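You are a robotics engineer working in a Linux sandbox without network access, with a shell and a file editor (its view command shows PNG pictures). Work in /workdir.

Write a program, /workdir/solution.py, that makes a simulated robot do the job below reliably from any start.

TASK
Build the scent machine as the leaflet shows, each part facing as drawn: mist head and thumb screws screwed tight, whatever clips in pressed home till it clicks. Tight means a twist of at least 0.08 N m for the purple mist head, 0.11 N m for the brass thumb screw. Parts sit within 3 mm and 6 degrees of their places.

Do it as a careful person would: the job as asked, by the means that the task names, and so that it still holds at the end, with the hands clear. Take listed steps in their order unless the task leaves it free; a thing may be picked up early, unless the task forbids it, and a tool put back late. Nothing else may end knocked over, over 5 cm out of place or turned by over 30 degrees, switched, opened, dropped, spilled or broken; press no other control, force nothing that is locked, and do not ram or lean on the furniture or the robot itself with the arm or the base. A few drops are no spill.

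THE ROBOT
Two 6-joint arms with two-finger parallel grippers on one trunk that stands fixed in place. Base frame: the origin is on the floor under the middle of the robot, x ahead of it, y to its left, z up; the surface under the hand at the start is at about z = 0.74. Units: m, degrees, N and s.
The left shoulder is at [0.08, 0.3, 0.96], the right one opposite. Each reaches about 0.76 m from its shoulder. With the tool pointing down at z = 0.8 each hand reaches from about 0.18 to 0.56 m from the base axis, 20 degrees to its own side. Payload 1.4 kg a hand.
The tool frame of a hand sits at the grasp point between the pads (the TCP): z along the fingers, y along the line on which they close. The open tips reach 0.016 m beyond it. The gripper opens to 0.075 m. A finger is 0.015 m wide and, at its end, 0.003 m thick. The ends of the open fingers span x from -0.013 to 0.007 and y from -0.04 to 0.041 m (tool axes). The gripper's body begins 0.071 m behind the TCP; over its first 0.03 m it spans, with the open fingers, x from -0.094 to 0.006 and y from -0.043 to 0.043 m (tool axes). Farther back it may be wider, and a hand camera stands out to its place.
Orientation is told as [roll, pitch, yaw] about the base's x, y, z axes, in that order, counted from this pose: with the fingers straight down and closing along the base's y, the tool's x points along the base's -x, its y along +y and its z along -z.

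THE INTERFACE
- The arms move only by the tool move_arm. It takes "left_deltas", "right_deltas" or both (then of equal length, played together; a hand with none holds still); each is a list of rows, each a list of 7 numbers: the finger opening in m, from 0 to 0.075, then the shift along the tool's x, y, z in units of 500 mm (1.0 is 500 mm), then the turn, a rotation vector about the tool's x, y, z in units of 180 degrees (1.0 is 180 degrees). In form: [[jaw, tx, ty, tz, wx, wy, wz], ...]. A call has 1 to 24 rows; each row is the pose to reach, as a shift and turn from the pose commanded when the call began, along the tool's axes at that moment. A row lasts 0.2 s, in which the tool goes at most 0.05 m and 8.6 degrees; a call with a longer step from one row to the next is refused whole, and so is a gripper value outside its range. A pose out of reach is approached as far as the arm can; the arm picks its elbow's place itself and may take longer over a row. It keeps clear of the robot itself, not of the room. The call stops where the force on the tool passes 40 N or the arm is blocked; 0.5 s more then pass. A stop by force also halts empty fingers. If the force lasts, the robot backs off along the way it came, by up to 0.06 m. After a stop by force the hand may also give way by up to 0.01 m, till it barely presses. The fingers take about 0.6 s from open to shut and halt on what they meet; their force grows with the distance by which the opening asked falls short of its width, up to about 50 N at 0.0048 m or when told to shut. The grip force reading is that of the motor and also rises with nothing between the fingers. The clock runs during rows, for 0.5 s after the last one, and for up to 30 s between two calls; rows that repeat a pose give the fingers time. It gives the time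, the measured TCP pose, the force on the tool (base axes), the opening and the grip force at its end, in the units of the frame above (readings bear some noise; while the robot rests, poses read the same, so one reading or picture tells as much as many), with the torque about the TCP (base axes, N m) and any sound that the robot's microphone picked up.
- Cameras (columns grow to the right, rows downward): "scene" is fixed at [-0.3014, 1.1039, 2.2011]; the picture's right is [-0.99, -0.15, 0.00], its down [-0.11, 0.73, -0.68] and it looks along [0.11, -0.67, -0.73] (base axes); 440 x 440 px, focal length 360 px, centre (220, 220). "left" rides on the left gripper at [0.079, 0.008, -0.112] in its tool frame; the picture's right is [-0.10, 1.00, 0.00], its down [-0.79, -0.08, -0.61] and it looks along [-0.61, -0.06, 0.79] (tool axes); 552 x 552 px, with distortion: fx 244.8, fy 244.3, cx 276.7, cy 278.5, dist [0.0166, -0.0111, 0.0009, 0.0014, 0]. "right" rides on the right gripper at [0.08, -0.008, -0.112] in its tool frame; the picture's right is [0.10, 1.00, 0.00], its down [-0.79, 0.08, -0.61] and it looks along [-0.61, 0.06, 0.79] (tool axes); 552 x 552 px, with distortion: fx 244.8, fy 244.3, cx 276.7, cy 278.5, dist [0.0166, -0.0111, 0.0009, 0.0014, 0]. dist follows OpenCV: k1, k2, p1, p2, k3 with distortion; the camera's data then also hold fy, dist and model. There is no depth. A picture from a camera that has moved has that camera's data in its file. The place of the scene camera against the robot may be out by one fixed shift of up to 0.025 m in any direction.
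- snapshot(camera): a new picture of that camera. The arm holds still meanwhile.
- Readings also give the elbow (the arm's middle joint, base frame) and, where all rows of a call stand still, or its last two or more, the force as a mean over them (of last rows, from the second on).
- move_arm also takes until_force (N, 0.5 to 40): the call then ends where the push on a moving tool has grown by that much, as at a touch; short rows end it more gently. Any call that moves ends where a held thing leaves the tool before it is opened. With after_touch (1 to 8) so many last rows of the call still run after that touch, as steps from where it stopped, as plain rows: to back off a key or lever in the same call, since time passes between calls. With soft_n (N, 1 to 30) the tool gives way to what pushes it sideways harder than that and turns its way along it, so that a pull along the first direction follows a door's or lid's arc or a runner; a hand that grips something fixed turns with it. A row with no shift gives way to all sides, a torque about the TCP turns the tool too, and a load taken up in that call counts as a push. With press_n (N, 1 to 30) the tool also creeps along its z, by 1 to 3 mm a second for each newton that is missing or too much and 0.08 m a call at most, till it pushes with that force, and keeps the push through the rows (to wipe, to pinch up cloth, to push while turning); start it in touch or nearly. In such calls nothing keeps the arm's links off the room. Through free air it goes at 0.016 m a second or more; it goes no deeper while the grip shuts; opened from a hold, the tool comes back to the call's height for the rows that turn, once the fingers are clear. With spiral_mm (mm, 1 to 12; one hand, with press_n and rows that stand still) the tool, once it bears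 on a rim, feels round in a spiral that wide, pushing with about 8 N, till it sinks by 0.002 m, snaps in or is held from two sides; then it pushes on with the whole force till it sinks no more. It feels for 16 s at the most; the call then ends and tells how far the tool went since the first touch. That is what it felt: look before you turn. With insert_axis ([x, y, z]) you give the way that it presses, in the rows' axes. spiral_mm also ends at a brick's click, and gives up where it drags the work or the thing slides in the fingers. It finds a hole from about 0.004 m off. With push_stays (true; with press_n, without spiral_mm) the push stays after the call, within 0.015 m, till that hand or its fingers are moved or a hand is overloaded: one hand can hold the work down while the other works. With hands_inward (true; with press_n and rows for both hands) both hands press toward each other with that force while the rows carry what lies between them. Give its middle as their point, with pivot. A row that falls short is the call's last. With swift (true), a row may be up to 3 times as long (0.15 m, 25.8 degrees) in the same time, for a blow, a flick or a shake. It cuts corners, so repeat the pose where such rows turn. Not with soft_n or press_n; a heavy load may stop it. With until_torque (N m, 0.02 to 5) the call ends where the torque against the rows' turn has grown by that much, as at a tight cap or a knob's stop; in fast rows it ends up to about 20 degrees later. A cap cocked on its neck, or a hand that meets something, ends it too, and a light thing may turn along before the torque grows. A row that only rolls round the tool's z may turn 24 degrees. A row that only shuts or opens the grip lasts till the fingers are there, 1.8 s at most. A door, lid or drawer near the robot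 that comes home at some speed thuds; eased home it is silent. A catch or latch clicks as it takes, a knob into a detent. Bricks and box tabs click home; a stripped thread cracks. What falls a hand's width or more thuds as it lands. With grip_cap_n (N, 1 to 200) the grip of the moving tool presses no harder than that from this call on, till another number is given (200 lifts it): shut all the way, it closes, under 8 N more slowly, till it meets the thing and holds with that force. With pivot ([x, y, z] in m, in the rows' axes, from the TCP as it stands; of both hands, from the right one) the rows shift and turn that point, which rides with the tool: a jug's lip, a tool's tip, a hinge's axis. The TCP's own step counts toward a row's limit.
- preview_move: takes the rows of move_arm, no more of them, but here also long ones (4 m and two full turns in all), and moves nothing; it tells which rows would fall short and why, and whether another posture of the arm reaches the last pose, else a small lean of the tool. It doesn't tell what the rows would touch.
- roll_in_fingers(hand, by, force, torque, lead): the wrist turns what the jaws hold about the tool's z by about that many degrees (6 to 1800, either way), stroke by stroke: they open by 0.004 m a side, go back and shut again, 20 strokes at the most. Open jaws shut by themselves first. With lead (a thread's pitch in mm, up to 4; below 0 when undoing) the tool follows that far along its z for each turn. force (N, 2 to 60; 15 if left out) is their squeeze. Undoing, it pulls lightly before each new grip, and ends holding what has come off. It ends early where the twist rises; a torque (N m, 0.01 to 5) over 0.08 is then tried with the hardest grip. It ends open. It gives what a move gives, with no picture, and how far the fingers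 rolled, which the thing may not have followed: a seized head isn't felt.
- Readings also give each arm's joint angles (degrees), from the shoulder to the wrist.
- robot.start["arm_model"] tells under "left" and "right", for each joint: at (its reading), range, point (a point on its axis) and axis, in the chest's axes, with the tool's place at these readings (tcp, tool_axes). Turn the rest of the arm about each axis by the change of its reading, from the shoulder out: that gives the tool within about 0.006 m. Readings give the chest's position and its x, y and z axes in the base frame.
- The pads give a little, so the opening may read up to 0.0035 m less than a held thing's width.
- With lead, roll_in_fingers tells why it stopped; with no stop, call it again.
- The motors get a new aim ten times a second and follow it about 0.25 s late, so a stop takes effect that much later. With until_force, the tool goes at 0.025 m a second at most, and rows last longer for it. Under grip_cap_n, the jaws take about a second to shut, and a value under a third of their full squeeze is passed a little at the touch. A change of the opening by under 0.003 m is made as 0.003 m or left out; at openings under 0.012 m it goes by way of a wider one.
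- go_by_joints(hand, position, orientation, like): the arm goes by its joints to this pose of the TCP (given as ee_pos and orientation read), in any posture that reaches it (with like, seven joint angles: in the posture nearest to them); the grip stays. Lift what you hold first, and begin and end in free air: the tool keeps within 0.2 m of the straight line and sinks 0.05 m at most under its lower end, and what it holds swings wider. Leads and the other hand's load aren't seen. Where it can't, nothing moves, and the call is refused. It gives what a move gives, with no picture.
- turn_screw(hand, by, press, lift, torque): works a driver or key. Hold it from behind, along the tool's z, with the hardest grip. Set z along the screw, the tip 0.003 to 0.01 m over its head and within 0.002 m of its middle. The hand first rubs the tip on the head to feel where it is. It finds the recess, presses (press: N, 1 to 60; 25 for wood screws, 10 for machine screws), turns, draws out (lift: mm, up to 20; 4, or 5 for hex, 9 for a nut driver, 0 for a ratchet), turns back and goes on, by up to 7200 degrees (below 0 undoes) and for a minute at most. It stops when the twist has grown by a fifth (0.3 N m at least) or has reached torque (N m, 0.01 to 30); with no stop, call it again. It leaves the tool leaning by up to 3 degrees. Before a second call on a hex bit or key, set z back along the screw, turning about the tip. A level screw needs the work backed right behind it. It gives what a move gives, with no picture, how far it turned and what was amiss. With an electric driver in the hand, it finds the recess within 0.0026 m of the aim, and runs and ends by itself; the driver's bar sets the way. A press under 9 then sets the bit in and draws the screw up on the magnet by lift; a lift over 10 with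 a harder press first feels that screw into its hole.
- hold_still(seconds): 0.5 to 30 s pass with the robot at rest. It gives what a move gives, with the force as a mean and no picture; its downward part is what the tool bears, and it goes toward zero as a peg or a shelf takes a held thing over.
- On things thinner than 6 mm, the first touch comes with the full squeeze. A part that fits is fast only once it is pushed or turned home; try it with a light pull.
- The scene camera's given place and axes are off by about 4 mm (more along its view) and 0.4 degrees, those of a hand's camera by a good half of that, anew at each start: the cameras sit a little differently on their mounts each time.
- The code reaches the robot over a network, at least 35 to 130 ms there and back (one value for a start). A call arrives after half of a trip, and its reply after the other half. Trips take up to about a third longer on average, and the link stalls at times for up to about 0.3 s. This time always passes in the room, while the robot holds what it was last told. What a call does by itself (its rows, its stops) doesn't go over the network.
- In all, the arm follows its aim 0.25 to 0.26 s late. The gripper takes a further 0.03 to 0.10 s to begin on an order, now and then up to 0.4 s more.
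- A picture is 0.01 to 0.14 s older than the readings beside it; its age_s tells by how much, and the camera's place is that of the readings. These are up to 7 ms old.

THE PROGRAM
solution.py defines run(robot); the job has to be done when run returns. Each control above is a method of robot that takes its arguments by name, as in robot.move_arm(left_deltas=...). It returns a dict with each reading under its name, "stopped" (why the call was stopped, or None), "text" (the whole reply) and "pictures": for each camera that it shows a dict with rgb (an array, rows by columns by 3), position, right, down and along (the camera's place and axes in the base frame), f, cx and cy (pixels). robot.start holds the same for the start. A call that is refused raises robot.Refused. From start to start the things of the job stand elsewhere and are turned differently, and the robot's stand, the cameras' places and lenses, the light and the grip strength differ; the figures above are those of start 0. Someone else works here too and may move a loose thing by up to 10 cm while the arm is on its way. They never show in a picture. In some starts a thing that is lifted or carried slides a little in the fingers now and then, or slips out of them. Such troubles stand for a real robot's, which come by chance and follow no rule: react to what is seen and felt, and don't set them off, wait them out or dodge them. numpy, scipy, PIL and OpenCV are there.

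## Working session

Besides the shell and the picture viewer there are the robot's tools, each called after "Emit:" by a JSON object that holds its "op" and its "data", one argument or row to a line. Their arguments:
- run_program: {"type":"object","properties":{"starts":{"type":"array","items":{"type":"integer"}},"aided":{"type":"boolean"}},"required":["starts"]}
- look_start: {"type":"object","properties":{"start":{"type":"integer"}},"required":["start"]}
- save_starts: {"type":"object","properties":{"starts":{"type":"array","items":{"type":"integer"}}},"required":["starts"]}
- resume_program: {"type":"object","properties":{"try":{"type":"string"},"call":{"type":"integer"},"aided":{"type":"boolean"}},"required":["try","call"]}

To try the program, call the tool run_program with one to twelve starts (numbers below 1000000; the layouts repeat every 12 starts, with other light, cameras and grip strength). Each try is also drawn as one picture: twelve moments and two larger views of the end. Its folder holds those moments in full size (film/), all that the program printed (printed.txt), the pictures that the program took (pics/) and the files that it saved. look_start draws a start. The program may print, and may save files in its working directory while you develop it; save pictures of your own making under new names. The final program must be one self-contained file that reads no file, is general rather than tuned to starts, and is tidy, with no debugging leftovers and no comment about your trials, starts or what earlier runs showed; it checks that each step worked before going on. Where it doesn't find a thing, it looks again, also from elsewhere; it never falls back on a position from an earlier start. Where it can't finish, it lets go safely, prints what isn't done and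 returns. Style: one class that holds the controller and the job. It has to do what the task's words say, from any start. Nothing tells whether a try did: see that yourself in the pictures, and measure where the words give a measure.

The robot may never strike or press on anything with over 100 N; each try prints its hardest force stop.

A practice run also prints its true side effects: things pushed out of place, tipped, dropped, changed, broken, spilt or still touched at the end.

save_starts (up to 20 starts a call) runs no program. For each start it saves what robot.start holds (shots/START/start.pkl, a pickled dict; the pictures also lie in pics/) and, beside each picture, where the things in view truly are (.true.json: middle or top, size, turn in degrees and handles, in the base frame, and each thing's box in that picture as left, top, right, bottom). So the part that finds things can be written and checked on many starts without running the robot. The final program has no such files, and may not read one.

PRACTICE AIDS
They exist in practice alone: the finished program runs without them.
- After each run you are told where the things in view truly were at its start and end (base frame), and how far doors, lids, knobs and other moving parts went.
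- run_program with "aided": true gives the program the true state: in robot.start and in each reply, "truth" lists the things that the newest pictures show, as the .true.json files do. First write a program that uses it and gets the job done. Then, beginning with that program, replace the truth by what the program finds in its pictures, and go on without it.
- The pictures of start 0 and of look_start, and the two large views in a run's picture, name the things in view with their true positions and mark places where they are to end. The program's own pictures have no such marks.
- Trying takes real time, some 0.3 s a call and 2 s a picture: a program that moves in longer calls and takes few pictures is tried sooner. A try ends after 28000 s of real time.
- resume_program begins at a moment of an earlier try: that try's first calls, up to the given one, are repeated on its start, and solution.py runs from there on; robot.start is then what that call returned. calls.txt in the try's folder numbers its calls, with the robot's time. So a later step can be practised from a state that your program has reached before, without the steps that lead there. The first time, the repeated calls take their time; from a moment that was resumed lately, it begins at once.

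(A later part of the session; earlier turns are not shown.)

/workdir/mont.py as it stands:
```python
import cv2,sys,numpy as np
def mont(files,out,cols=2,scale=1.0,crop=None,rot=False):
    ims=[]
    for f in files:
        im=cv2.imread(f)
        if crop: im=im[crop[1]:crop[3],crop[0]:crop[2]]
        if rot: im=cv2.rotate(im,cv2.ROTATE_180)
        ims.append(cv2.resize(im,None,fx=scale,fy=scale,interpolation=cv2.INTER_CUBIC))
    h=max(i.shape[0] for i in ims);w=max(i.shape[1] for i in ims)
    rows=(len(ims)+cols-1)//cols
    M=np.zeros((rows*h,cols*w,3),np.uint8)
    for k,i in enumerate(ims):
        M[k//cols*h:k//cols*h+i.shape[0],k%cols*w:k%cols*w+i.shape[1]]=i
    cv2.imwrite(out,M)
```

View /workdir/pics/m.png

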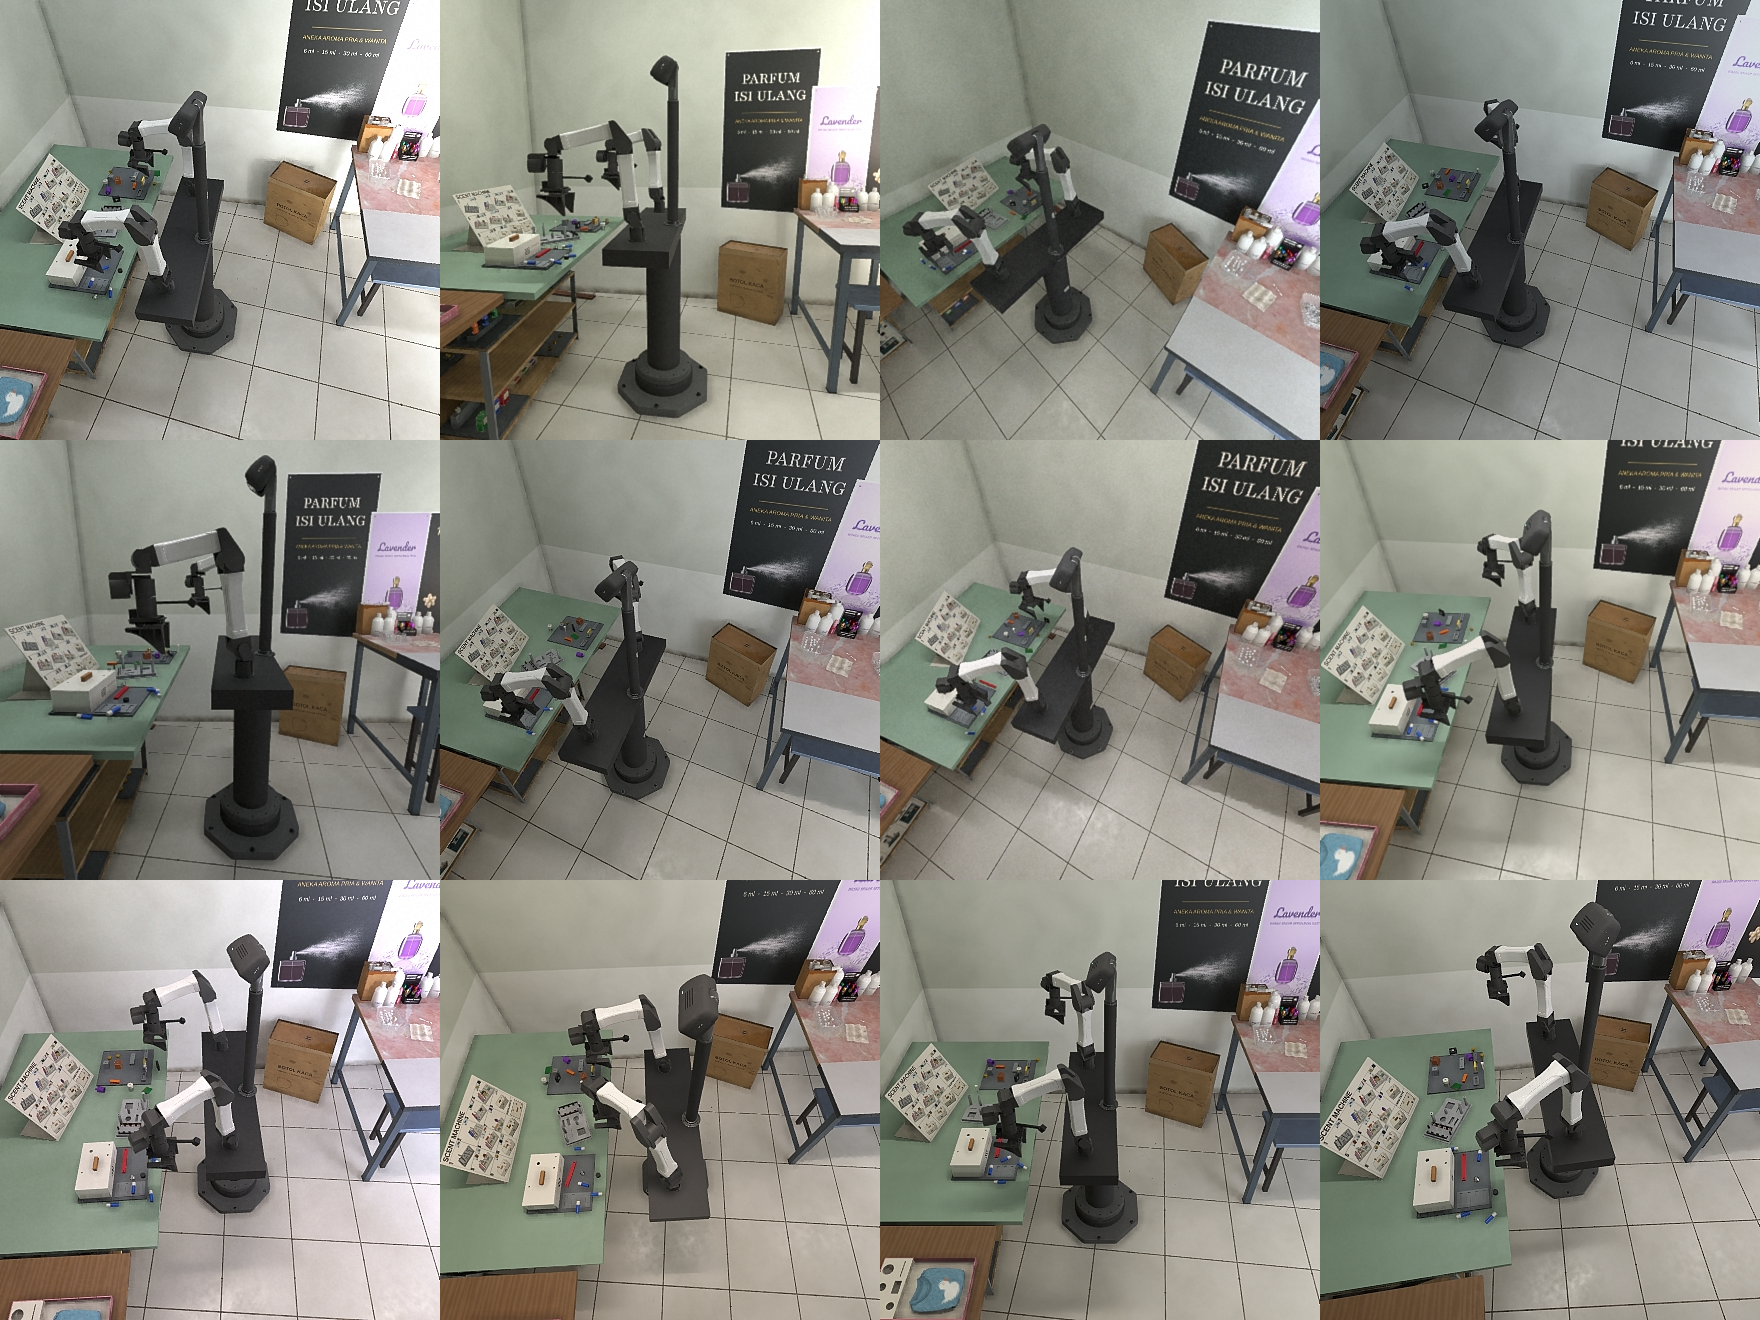

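View /workdir/pics/m2.png

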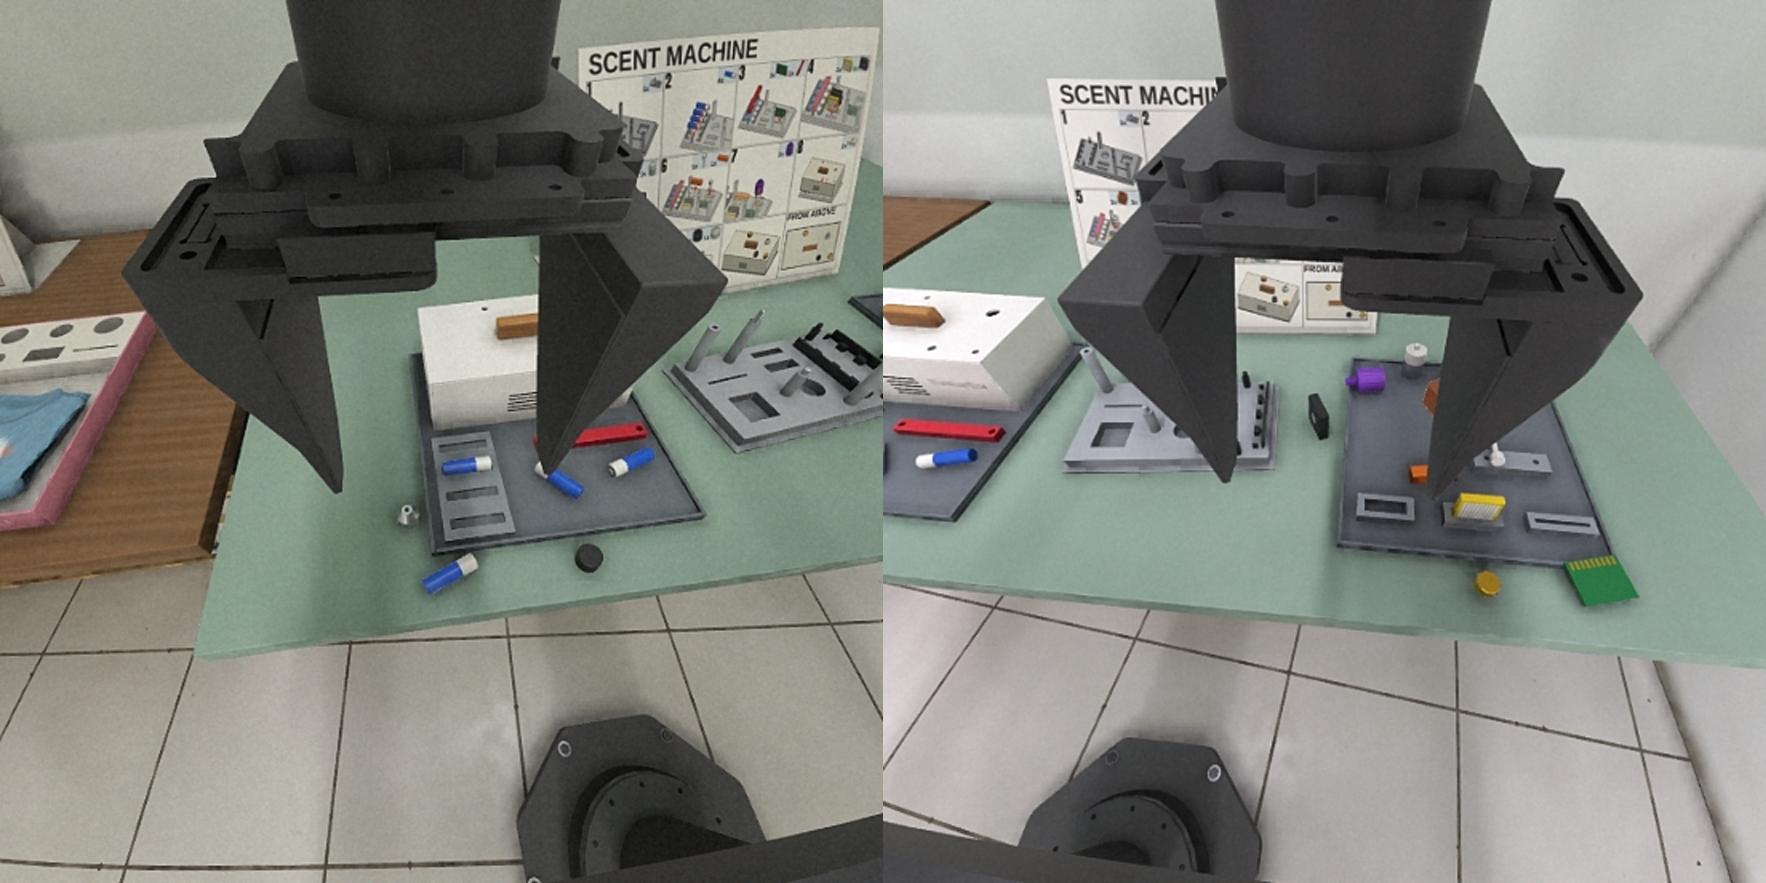

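```bash
cd /workdir; cat > solution.py <<'EOF'
import numpy as np, os, sys, time
from scipy.spatial.transform import Rotation as Rot
R0=np.diag([-1.,1,-1])
def ori2R(o): return Rot.from_euler('xyz',o,degrees=True).as_matrix()@R0
def R2ori(R): return Rot.from_matrix(R@R0.T).as_euler('xyz',degrees=True)
def run(robot):
    print(os.getcwd(), sys.version, os.listdir('.'), os.path.exists('/workdir/mont.py'), os.cpu_count())
    print([a for a in dir(robot) if not a.startswith('_')])
    st=robot.start
    print(st.get('truth'))
    for hand,p,o in [('right',[0.50,-0.2,1.05],[0,-50,20]),('right',[0.62,-0.15,1.08],[0,-70,10]),('right',[0.68,-0.2,1.06],[0,-75,10]),('right',[0.68,-0.1,1.06],[0,-75,10]),('right',[0.68,-0.02,1.06],[0,-75,10])]:
        try:
            r=robot.go_by_joints(hand=hand,position=p,orientation=o)
            print(r['text'])
            r=robot.snapshot(camera=hand)
            print(r.keys(), r['text'])
        except robot.Refused as e:
            print('refused',e)
EOF
```

```text
(no output)
```

Emit:
{"op": "run_program", "data": {
  "starts": [0],
  "aided": true
}}

```text
start 0: the program ran to its end; ended at 6 s after 10 calls; force stops 0; side effects: none; picture: runs/003_start0/film.png
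truly, at the start (base frame, m): scent machine chassis middle [0.51, -0.123, 0.784], turned 97.0 degrees; black fan middle [0.524, -0.287, 0.76], turned 25.0 degrees; yellow air filter middle [0.412, -0.449, 0.768], turned -90.0 degrees; air pump middle [0.628, -0.402, 0.771], turned -40.0 degrees; square oil bottle middle [0.567, -0.437, 0.769], turned 28.0 degrees; white suction tube middle [0.493, -0.483, 0.763], turned -118.0 degrees; white cover middle [0.572, 0.185, 0.794], turned -90.0 degrees; blue cell middle [0.343, 0.3, 0.747], turned -69.0 degrees; blue cell middle [0.42, 0.18, 0.753], turned 40.0 degrees; blue cell middle [0.448, 0.268, 0.756], turned -90.0 degrees; blue cell middle [0.428, 0.103, 0.753], turned 107.0 degrees; red cell strap middle [0.467, 0.13, 0.751], turned 0.0 degrees; green circuit card middle [0.361, -0.555, 0.746], turned -77.0 degrees; orange air bridge middle [0.46, -0.416, 0.753], turned 100.0 degrees; purple mist head middle [0.592, -0.338, 0.761], turned -168.0 degrees; brass thumb screw middle [0.344, -0.45, 0.752], turned 67.0 degrees
truly, at the end (base frame, m): scent machine chassis middle [0.51, -0.123, 0.784], turned 97.0 degrees; black fan middle [0.524, -0.287, 0.76], turned 25.0 degrees; air pump middle [0.628, -0.402, 0.771], turned -40.0 degrees; square oil bottle middle [0.567, -0.437, 0.769], turned 28.0 degrees; white cover middle [0.572, 0.185, 0.794], turned -90.0 degrees; blue cell middle [0.343, 0.3, 0.747], turned -69.0 degrees; blue cell middle [0.42, 0.18, 0.753], turned 40.0 degrees; blue cell middle [0.448, 0.268, 0.756], turned -90.0 degrees; blue cell middle [0.428, 0.103, 0.753], turned 107.0 degrees; red cell strap middle [0.467, 0.13, 0.751], turned 0.0 degrees; green circuit card middle [0.361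, -0.555, 0.746], turned -77.0 degrees; purple mist head middle [0.592, -0.338, 0.761], turned -168.0 degrees; silver nozzle middle [0.405, 0.333, 0.749], turned 165.0 degrees; black timer wheel middle [0.34, 0.176, 0.747], turned 90.0 degrees; scent machine leaflet middle [0.793, -0.136, 0.873], turned -84.0 degrees; machine parts board middle [0.503, 0.185, 0.745], turned -90.0 degrees
21.4, 0.0, 82.6, 6.6, 95.7, 2.0]
right_elbow: [0.172, -0.2671, 1.2061]
chest position: [0.0001, 0.0, 0.9601]
chest axes: [[1.0, 0.0, 0.0], [0.0, 1.0, 0.0], [0.0, 0.0, 1.0]]
dict_keys(['stopped', 'text', 'taken', 'truth', 'pictures']) taken
clock: 3.3
left_ee_pos: [0.3067, 0.2993, 0.9859]
left_orientation: [0.5, -0.1, -0.6]
left_force: [-1.8, -0.1, -0.9]
left_torque: [-0.01, 0.02, 0.0]
left_gripper_width: 0.0751
left_grip_force: 0.1
left_joint angles: [0.5, 3.9, 0.0, 99.2, 76.8, 90.5, -0.1]
left_elbow: [0.0981, 0.3002, 1.2231]
right_ee_pos: [0.6789, -0.2018, 1.0577]
right_orientation: [-0.1, -74.3, 9.6]
right_force: [-0.7, -0.4, -0.4]
right_torque: [0.03, 0.09, -0.05]
right_gripper_width: 0.0751
right_grip_force: 0.0
right_joint angles: [8.9, 31.0, 0.0, 77.6, -2.9, 89.4, -0.2]
right_elbow: [0.214, -0.2759, 1.1859]
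chest position: [0.0001, 0.0, 0.9601]
chest axes: [[1.0, 0.0, 0.0], [0.0, 1.0, 0.0], [0.0, 0.0, 1.0]]
dict_keys(['stopped', 'text', 'taken', 'truth', 'pictures']) taken
clock: 4.3
left_ee_pos: [0.3066, 0.2997, 0.986]
left_orientation: [0.5, -0.1, -0.5]
left_force: [-0.7, 0.1, 0.5]
left_torque: [0.01, 0.01, 0.02]
left_gripper_width: 0.0751
left_grip_force: 0.0
left_joint angles: [0.4, 3.9, 0.0, 99.2, 76.8, 90.5, -0.1]
left_elbow: [0.0981, 0.3002, 1.2231]
right_ee_pos: [0.6776, -0.0959, 1.0612]
right_orientation: [-0.4, -75.2, 11.3]
right_force: [-4.8, -2.5, -1.9]
right_torque: [0.0, 0.0, 0.05]
right_gripper_width: 0.0751
right_grip_force: 0.0
right_joint angles: [20.5, 37.0, 0.0, 68.0, 0.0, 99.3, 2.4]
right_elbow: [0.228, -0.2371, 1.171]
chest position: [0.0001, -0.0001, 0.9601]
chest axes: [[1.0, 0.0, 0.0], [0.0, 1.0, 0.0001], [0.0, -0.0001, 1.0]]
dict_keys(['stopped', 'text', 'taken', 'truth', 'pictures']) taken
clock: 5.5
left_ee_pos: [0.3066, 0.3, 0.986]
left_orientation: [0.5, -0.1, -0.5]
left_force: [0.3, 0.6, 0.7]
left_torque: [0.0, -0.01, -0.01]
left_gripper_width: 0.0751
left_grip_force: 0.0
left_joint angles: [0.4, 3.9, 0.0, 99.2, 76.8, 90.5, -0.1]
left_elbow: [0.0981, 0.3002, 1.2231]
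right_ee_pos: [0.6787, -0.0197, 1.0613]
right_orientation: [-0.5, -75.1, 11.1]
right_force: [-6.5, -3.4, -2.5]
right_torque: [0.02, -0.03, 0.02]
right_gripper_width: 0.0751
right_grip_force: 0.0
right_joint angles: [28.2, 47.1, 0.0, 50.5, 8.0, 107.0, 4.5]
right_elbow: [0.2479, -0.1989, 1.14]
chest position: [0.0001, 0.0, 0.9601]
chest axes: [[1.0, 0.0, 0.0], [0.0, 1.0, 0.0], [0.0, 0.0, 1.0]]
dict_keys(['stopped', 'text', 'taken', 'truth', 'pictures']) taken
```

```bash
cd /workdir; ls -R runs/003_start0; head -c 3500 runs/003_start0/printed.txt; cat runs/003_start0/calls.txt; python3 -c "
from mont import *
import glob
mont(sorted(glob.glob('runs/003_start0/pics/*right.png'))[-4:],'pics/m.png',2,1.6,rot=True)
"
```

```text
runs/003_start0:
calls.txt
film
film.png
pics
printed.txt
solution.py

runs/003_start0/film:
00_0s.png
01_0s.png
02_0s.png
03_6s.png
04_6s.png
05_6s.png
06_6s.png
07_6s.png
08_6s.png
09_6s.png
10_6s.png
11_6s.png

runs/003_start0/pics:
000_left.json
000_left.png
000_right.json
000_right.png
000_scene.json
000_scene.png
002_right.json
002_right.png
004_right.json
004_right.png
006_right.json
006_right.png
008_right.json
008_right.png
011_right.json
011_right.png
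/workdir/runs/003_start0 3.13.15 (main, Aug  5 2026, 12:25:43) [GCC 15.3.0] ['.link', 'solution.py', 'printed.txt', 'pics'] True 2
['Refused', 'start']
[{'name': 'scent machine chassis', 'centre': [0.51, -0.123, 0.784], 'size': [0.23, 0.135, 0.089], 'yaw': 97.0, 'tilt': 0, 'foot_top_z': [0.74, 0.829]}, {'name': 'black fan', 'centre': [0.524, -0.287, 0.76], 'size': [0.04, 0.012, 0.04], 'yaw': 25.0, 'tilt': 0, 'foot_top_z': [0.74, 0.78]}, {'name': 'yellow air filter', 'centre': [0.412, -0.449, 0.768], 'size': [0.04, 0.008, 0.04], 'yaw': -90.0, 'tilt': 0, 'foot_top_z': [0.748, 0.788]}, {'name': 'air pump', 'centre': [0.628, -0.402, 0.771], 'size': [0.027, 0.027, 0.05], 'yaw': -40.0, 'tilt': 0, 'foot_top_z': [0.746, 0.796]}, {'name': 'square oil bottle', 'centre': [0.567, -0.437, 0.769], 'size': [0.036, 0.036, 0.046], 'yaw': 28.0, 'tilt': 0, 'foot_top_z': [0.746, 0.792]}, {'name': 'white suction tube', 'centre': [0.493, -0.483, 0.763], 'size': [0.014, 0.014, 0.047], 'yaw': -118.0, 'tilt': 75, 'foot_top_z': [0.748, 0.778]}, {'name': 'white cover', 'centre': [0.572, 0.185, 0.794], 'size': [0.224, 0.129, 0.097], 'yaw': -90.0, 'tilt': 0, 'foot_top_z': [0.746, 0.843]}, {'name': 'blue cell', 'centre': [0.343, 0.3, 0.747], 'size': [0.05, 0.014, 0.015], 'yaw': -69.0, 'tilt': 99, 'foot_top_z': [0.739, 0.755]}, {'name': 'blue cell', 'centre': [0.42, 0.18, 0.753], 'size': [0.05, 0.014, 0.015], 'yaw': 40.0, 'tilt': 9, 'foot_top_z': [0.745, 0.761]}, {'name': 'blue cell', 'centre': [0.448, 0.268, 0.756], 'size': [0.05, 0.014, 0.015], 'yaw': -90.0, 'tilt': 0, 'foot_top_z': [0.749, 0.763]}, {'name': 'blue cell', 'centre': [0.428, 0.103, 0.753], 'size': [0.05, 0.014, 0.015], 'yaw': 107.0, 'tilt': 153, 'foot_top_z': [0.743, 0.763]}, {'name': 'red cell strap', 'centre': [0.467, 0.13, 0.751], 'size':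 [0.016, 0.12, 0.01], 'yaw': 0.0, 'tilt': 0, 'foot_top_z': [0.746, 0.756]}, {'name': 'green circuit card', 'centre': [0.361, -0.555, 0.746], 'size': [0.05, 0.011, 0.038], 'yaw': -77.0, 'tilt': 95, 'foot_top_z': [0.739, 0.754]}, {'name': 'orange air bridge', 'centre': [0.46, -0.416, 0.753], 'size': [0.05, 0.014, 0.014], 'yaw': 100.0, 'tilt': 0, 'foot_top_z': [0.746, 0.76]}, {'name': 'purple mist head', 'centre': [0.592, -0.338, 0.761], 'size': [0.03, 0.03, 0.048], 'yaw': -168.0, 'tilt': 90, 'foot_top_z': [0.742, 0.781]}, {'name': 'brass thumb screw', 'centre': [0.344, -0.45, 0.752], 'size': [0.02, 0.02, 0.024], 'yaw': 67.0, 'tilt': 0, 'foot_top_z': [0.74, 0.764]}]
clock: 1.1
left_ee_pos: [0.3066, 0.3, 0.9859]
left_orientation: [0.5, -0.1, -0.5]
left_force: [0.1, -0.4, -0.5]
left_torque: [0.05, -0.03, 0.03]
left_gripper_width: 0.0751
left_grip_force: 0.2
left_joint angles: [0.4, 3.9, 0.0, 99.2, 76.8, 90.5, -0.1]
left_elbow: [0.0981, 0.3002, 1.2231]
right_ee_pos: [0.5006, -0.2008, 1.0488]
right_orientation: [0.1, -50.1, 19.6]
right_force: [-3.5, -1.4, -3.4]
right_torque: [-0.03, -0.02, -0.04]
right_gripper_width: 0.0751
right_grip_force: 0.0
right_joint angles: [10.7, 5.4, 0.0, 95.2, 29.7, 83.2, -5.7]
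right_elbow: [0.1039, -0.2921, 1.223]
chest position: [0.0001, 0.0, 0.9601]
chest axes: [[1.0, 0.0, 0.0], [0.0, 1.0, 0.0], [0.0, 0.0, 1.0]]
dict_keys(['stopped', 'text', 'taken', 'truth', 'pictures']) taken
clock: 2.2
left_ee_pos: [0.3066, 0.3001, 0.9859]
left_orientation: [0.5, -0.1, -0.5]
left_force: [-0.6, -1.0, 0.3]
left_torque: [0.01, 0.02, 0.0]
left_gripper_width: 0.0751
left_grip_force: 0.1
left_joint angles: [0.3, 3.9, 0.0, 99.2, 76.8, 90.5, -0.1]
left_elbow: [0.1 1.1 s go_by_joints
2 1.2 s snapshot
3 2.2 s go_by_joints
4 2.3 s snapshot
5 3.3 s go_by_joints
6 3.4 s snapshot
7 4.3 s go_by_joints
8 4.5 s snapshot
9 5.5 s go_by_joints
10 5.6 s snapshot
```

View /workdir/pics/m.png

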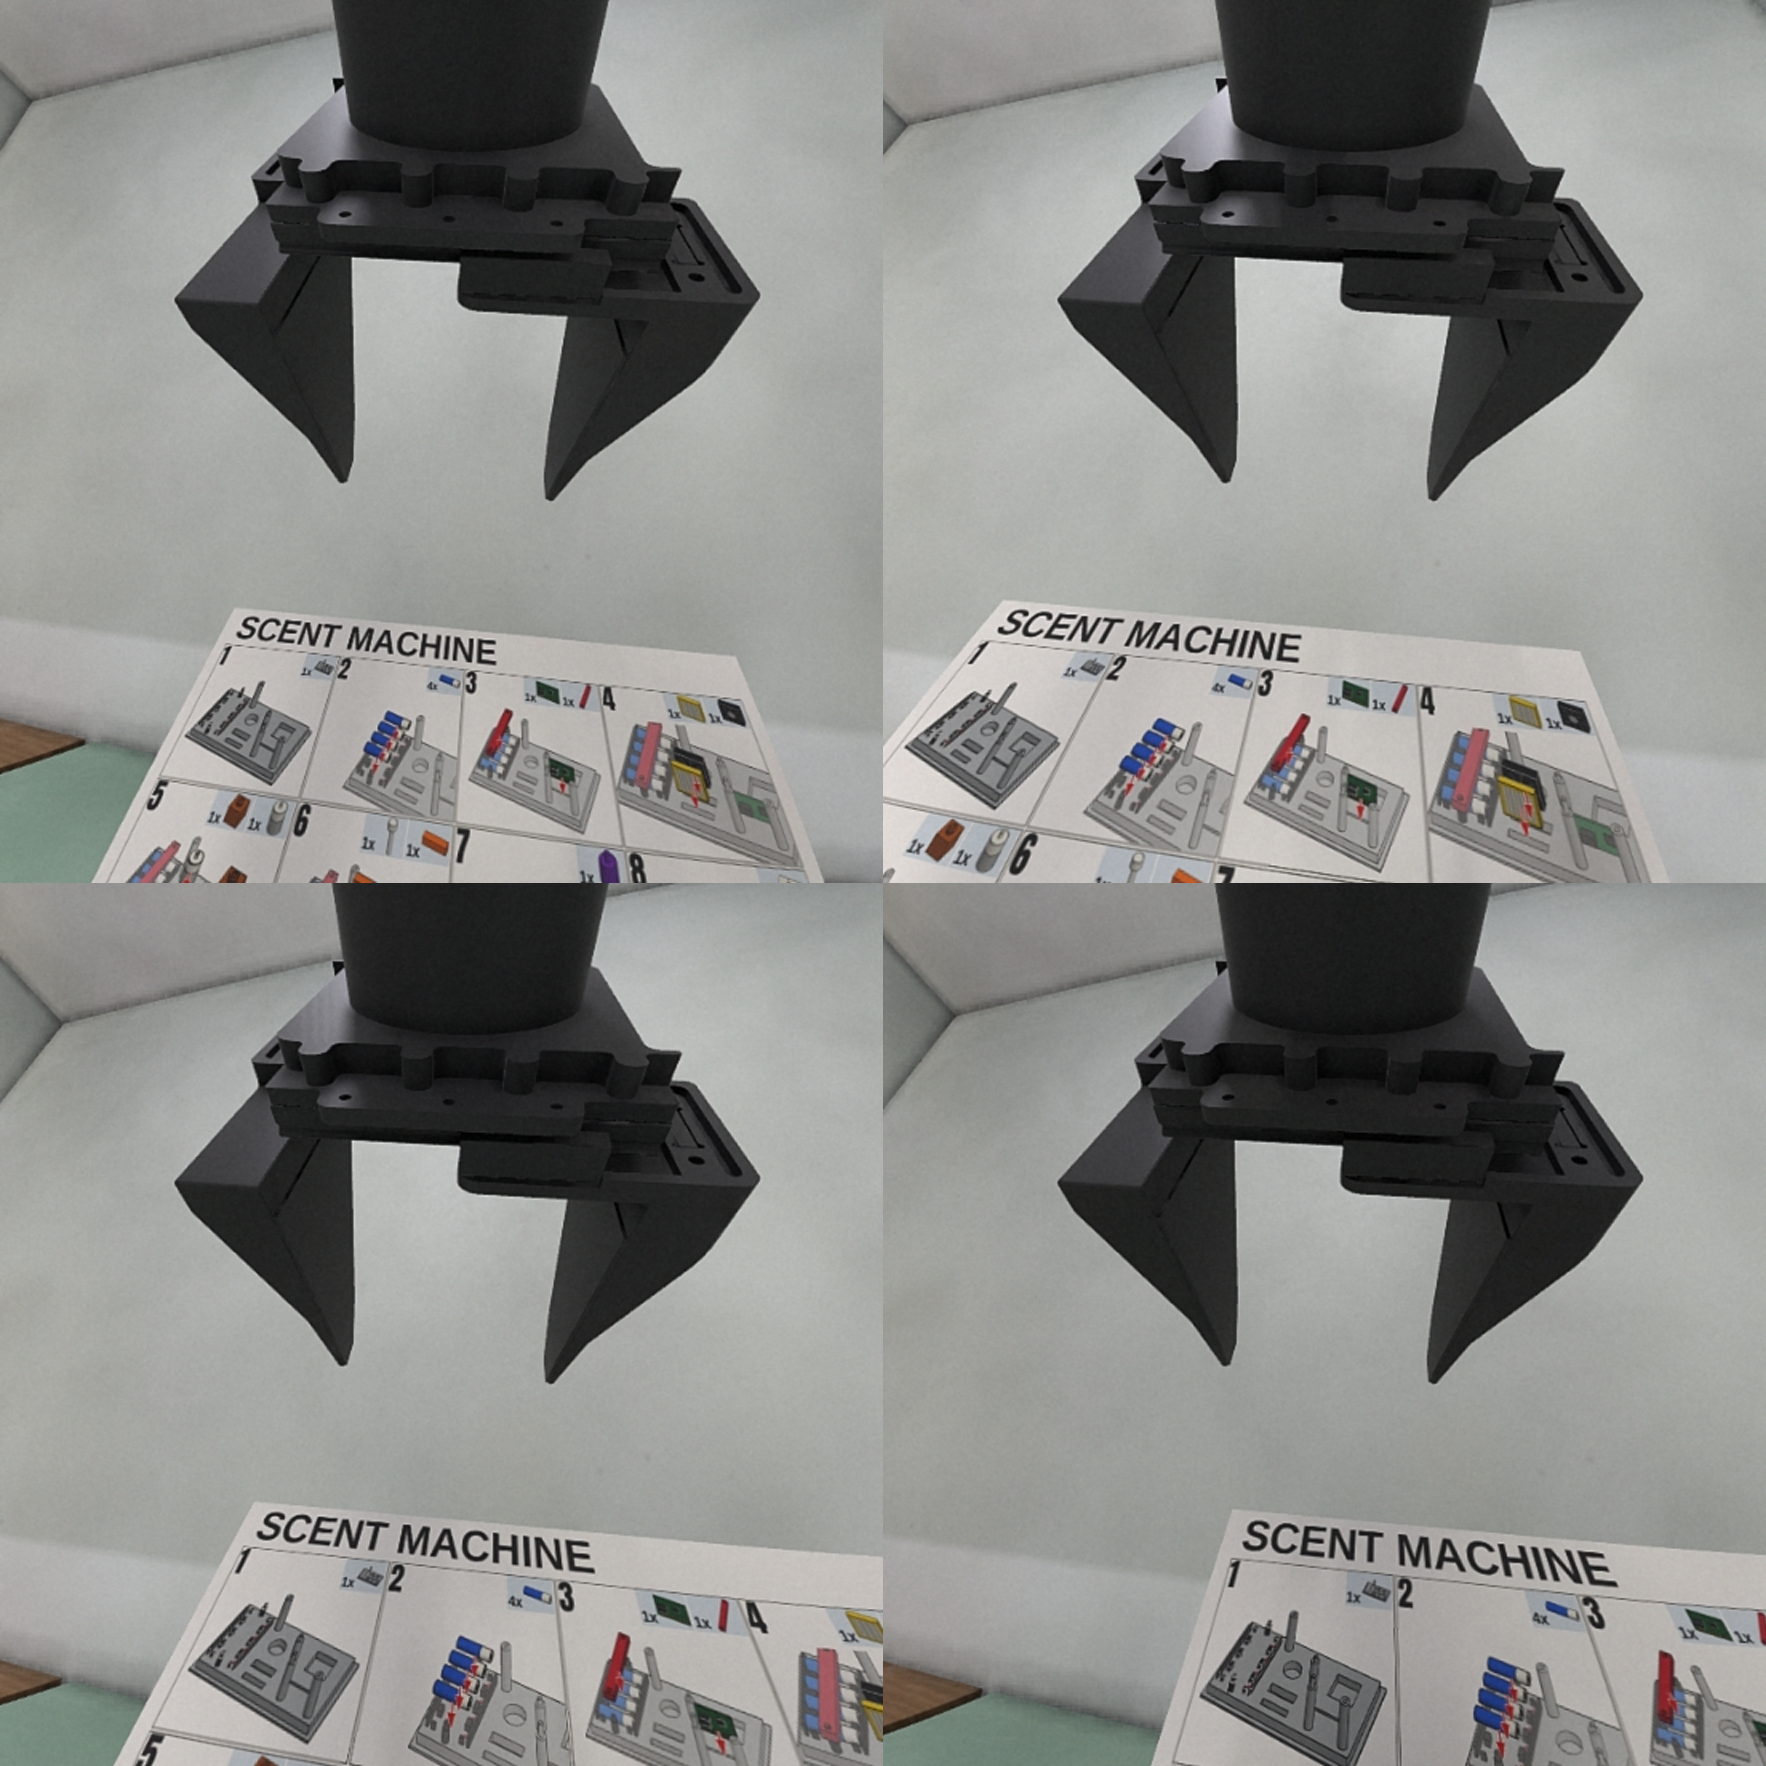

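```bash
cd /workdir; cat > solution.py <<'EOF'
import numpy as np, os, sys, time, pickle
from scipy.spatial.transform import Rotation as Rot
R0=np.diag([-1.,1,-1])
def ori2R(o): return Rot.from_euler('xyz',o,degrees=True).as_matrix()@R0
def R2ori(R): return Rot.from_matrix(R@R0.T).as_euler('xyz',degrees=True)
def run(robot):
    st=robot.start
    C=np.array([0.793,-0.136,0.873]); a=np.radians(6)
    ey=np.array([-np.sin(a),np.cos(a),0]); f=np.array([np.cos(a),np.sin(a),0])
    t=np.radians(30)
    up=f*np.sin(t)+np.array([0,0,np.cos(t)]); n=np.cross(up,ey)
    if n[0]>0:n=-n
    seen={}
    T0=time.time()
    for v in (0.075,0.0,-0.075):
      for u in (0.13,0.045,-0.045,-0.13):
        P=C+ey*u+up*v
        o=[0,-45 if v>-0.05 else -35,6]
        R=ori2R(o)
        cam=P+n*0.175
        if v<-0.05: cam=P+(n*np.cos(.2)+up*np.sin(.2))*0.175
        p=cam-R@np.array([0.08,-0.008,-0.112])
        print(p,(p-C)@n)
        try:
            r=robot.go_by_joints(hand='right',position=list(p),orientation=o)
            r=robot.snapshot(camera='right')
            for th in r['truth']: seen[th['name']]=th
            print(time.time()-T0)
        except robot.Refused as e:
            print('refused',e)
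    for k in seen: print(seen[k])
EOF
```

```text
(no output)
```

Emit:
{"op": "run_program", "data": {
  "starts": [0],
  "aided": true
}}

```text
start 0: the program ran to its end; ended at 1 s after 12 calls; force stops 0; side effects: none; picture: runs/004_start0/film.png
truly, at the start (base frame, m): scent machine chassis middle [0.51, -0.123, 0.784], turned 97.0 degrees; black fan middle [0.524, -0.287, 0.76], turned 25.0 degrees; yellow air filter middle [0.412, -0.449, 0.768], turned -90.0 degrees; air pump middle [0.628, -0.402, 0.771], turned -40.0 degrees; square oil bottle middle [0.567, -0.437, 0.769], turned 28.0 degrees; white suction tube middle [0.493, -0.483, 0.763], turned -118.0 degrees; white cover middle [0.572, 0.185, 0.794], turned -90.0 degrees; blue cell middle [0.343, 0.3, 0.747], turned -69.0 degrees; blue cell middle [0.42, 0.18, 0.753], turned 40.0 degrees; blue cell middle [0.448, 0.268, 0.756], turned -90.0 degrees; blue cell middle [0.428, 0.103, 0.753], turned 107.0 degrees; red cell strap middle [0.467, 0.13, 0.751], turned 0.0 degrees; green circuit card middle [0.361, -0.555, 0.746], turned -77.0 degrees; orange air bridge middle [0.46, -0.416, 0.753], turned 100.0 degrees; purple mist head middle [0.592, -0.338, 0.761], turned -168.0 degrees; brass thumb screw middle [0.344, -0.45, 0.752], turned 67.0 degrees
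truly, at the end (base frame, m): scent machine chassis middle [0.51, -0.123, 0.784], turned 97.0 degrees; black fan middle [0.524, -0.287, 0.76], turned 25.0 degrees; yellow air filter middle [0.412, -0.449, 0.768], turned -90.0 degrees; air pump middle [0.628, -0.402, 0.771], turned -40.0 degrees; square oil bottle middle [0.567, -0.437, 0.769], turned 28.0 degrees; white suction tube middle [0.493, -0.483, 0.763], turned -118.0 degrees; white cover middle [0.572, 0.185, 0.794], turned -90.0 degrees; blue cell middle [0.343, 0.3, 0.747], turned -69.0 degrees; blue cell middle [0.42, 0.18, 0.753], turned 40.0 degrees; blue cell middle [0.448, 0.268, 0.756], turned -90.0 degrees; blue cell middle [0.428, 0.103, 0.753], turned 107.0 degrees; red cell strap middle [0.467, 0.13, 0.751], turned 0.0 degrees; green circuit card middle [0.361, -0.555, 0.746], turned -77.0 degrees; orange air bridge middle [0.46, -0.416, 0.753], turned 100.0 degrees; purple mist head middle [0.592, -0.338, 0.761], turned -168.0 degrees; brass thumb screw middle [0.344, -0.45, 0.752], turned 67.0 degrees
[0.8001662  0.00351334 1.00282449] 0.04611078384742273
refused it found no way there; nothing moved
[ 0.80905112 -0.08102102  1.00282449] 0.04611078384742268
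refused it found no way there; nothing moved
[ 0.81845868 -0.17052799  1.00282449] 0.046110783847422745
refused it found no way there; nothing moved
[ 0.8273436  -0.25506235  1.00282449] 0.0461107838474227
refused it found no way there; nothing moved
[ 7.62871627e-01 -4.06476987e-04  9.37872583e-01] 0.04611078384742273
refused it found no way there; nothing moved
[ 0.77175655 -0.08494084  0.93787258] 0.046110783847422676
refused it found no way there; nothing moved
[ 0.78116411 -0.17444781  0.93787258] 0.04611078384742274
refused it found no way there; nothing moved
[ 0.79004903 -0.25898217  0.93787258] 0.04611078384742269
refused it found no way there; nothing moved
[ 0.73991089 -0.00281975  0.87805423] 0.036195718034856696
refused it found no way there; nothing moved
[ 0.74879581 -0.08735411  0.87805423] 0.03619571803485656
refused it found no way there; nothing moved
[ 0.75820337 -0.17686108  0.87805423] 0.03619571803485661
refused it found no way there; nothing moved
[ 0.76708829 -0.26139544  0.87805423] 0.03619571803485666
refused it found no way there; nothing moved
```

```bash
cd /workdir; D=$(ls -d runs/* | tail -1); cat $D/printed.txt | cut -c1-200; python3 -c "
from mont import *
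import glob
mont(sorted(glob.glob('$D/pics/*right.png'))[1:],'pics/m.png',4,0.9,rot=True,crop=(0,0,552,330))
"
```

```text
[0.8001662  0.00351334 1.00282449] 0.04611078384742273
refused it found no way there; nothing moved
[ 0.80905112 -0.08102102  1.00282449] 0.04611078384742268
refused it found no way there; nothing moved
[ 0.81845868 -0.17052799  1.00282449] 0.046110783847422745
refused it found no way there; nothing moved
[ 0.8273436  -0.25506235  1.00282449] 0.0461107838474227
refused it found no way there; nothing moved
[ 7.62871627e-01 -4.06476987e-04  9.37872583e-01] 0.04611078384742273
refused it found no way there; nothing moved
[ 0.77175655 -0.08494084  0.93787258] 0.046110783847422676
refused it found no way there; nothing moved
[ 0.78116411 -0.17444781  0.93787258] 0.04611078384742274
refused it found no way there; nothing moved
[ 0.79004903 -0.25898217  0.93787258] 0.04611078384742269
refused it found no way there; nothing moved
[ 0.73991089 -0.00281975  0.87805423] 0.036195718034856696
refused it found no way there; nothing moved
[ 0.74879581 -0.08735411  0.87805423] 0.03619571803485656
refused it found no way there; nothing moved
[ 0.75820337 -0.17686108  0.87805423] 0.03619571803485661
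refused it found no way there; nothing moved
[ 0.76708829 -0.26139544  0.87805423] 0.03619571803485666
refused it found no way there; nothing movedTraceback (most recent call last):
  File "<string>", line 4, in <module>
    mont(sorted(glob.glob('runs/004_start0/pics/*right.png'))[1:],'pics/m.png',4,0.9,rot=True,crop=(0,0,552,330))
    ~~~~^^^^^^^^^^^^^^^^^^^^^^^^^^^^^^^^^^^^^^^^^^^^^^^^^^^^^^^^^^^^^^^^^^^^^^^^^^^^^^^^^^^^^^^^^^^^^^^^^^^^^^^^^
  File "/workdir/mont.py", line 9, in mont
    h=max(i.shape[0] for i in ims);w=max(i.shape[1] for i in ims)
ValueError: max() iterable argument is empty
```

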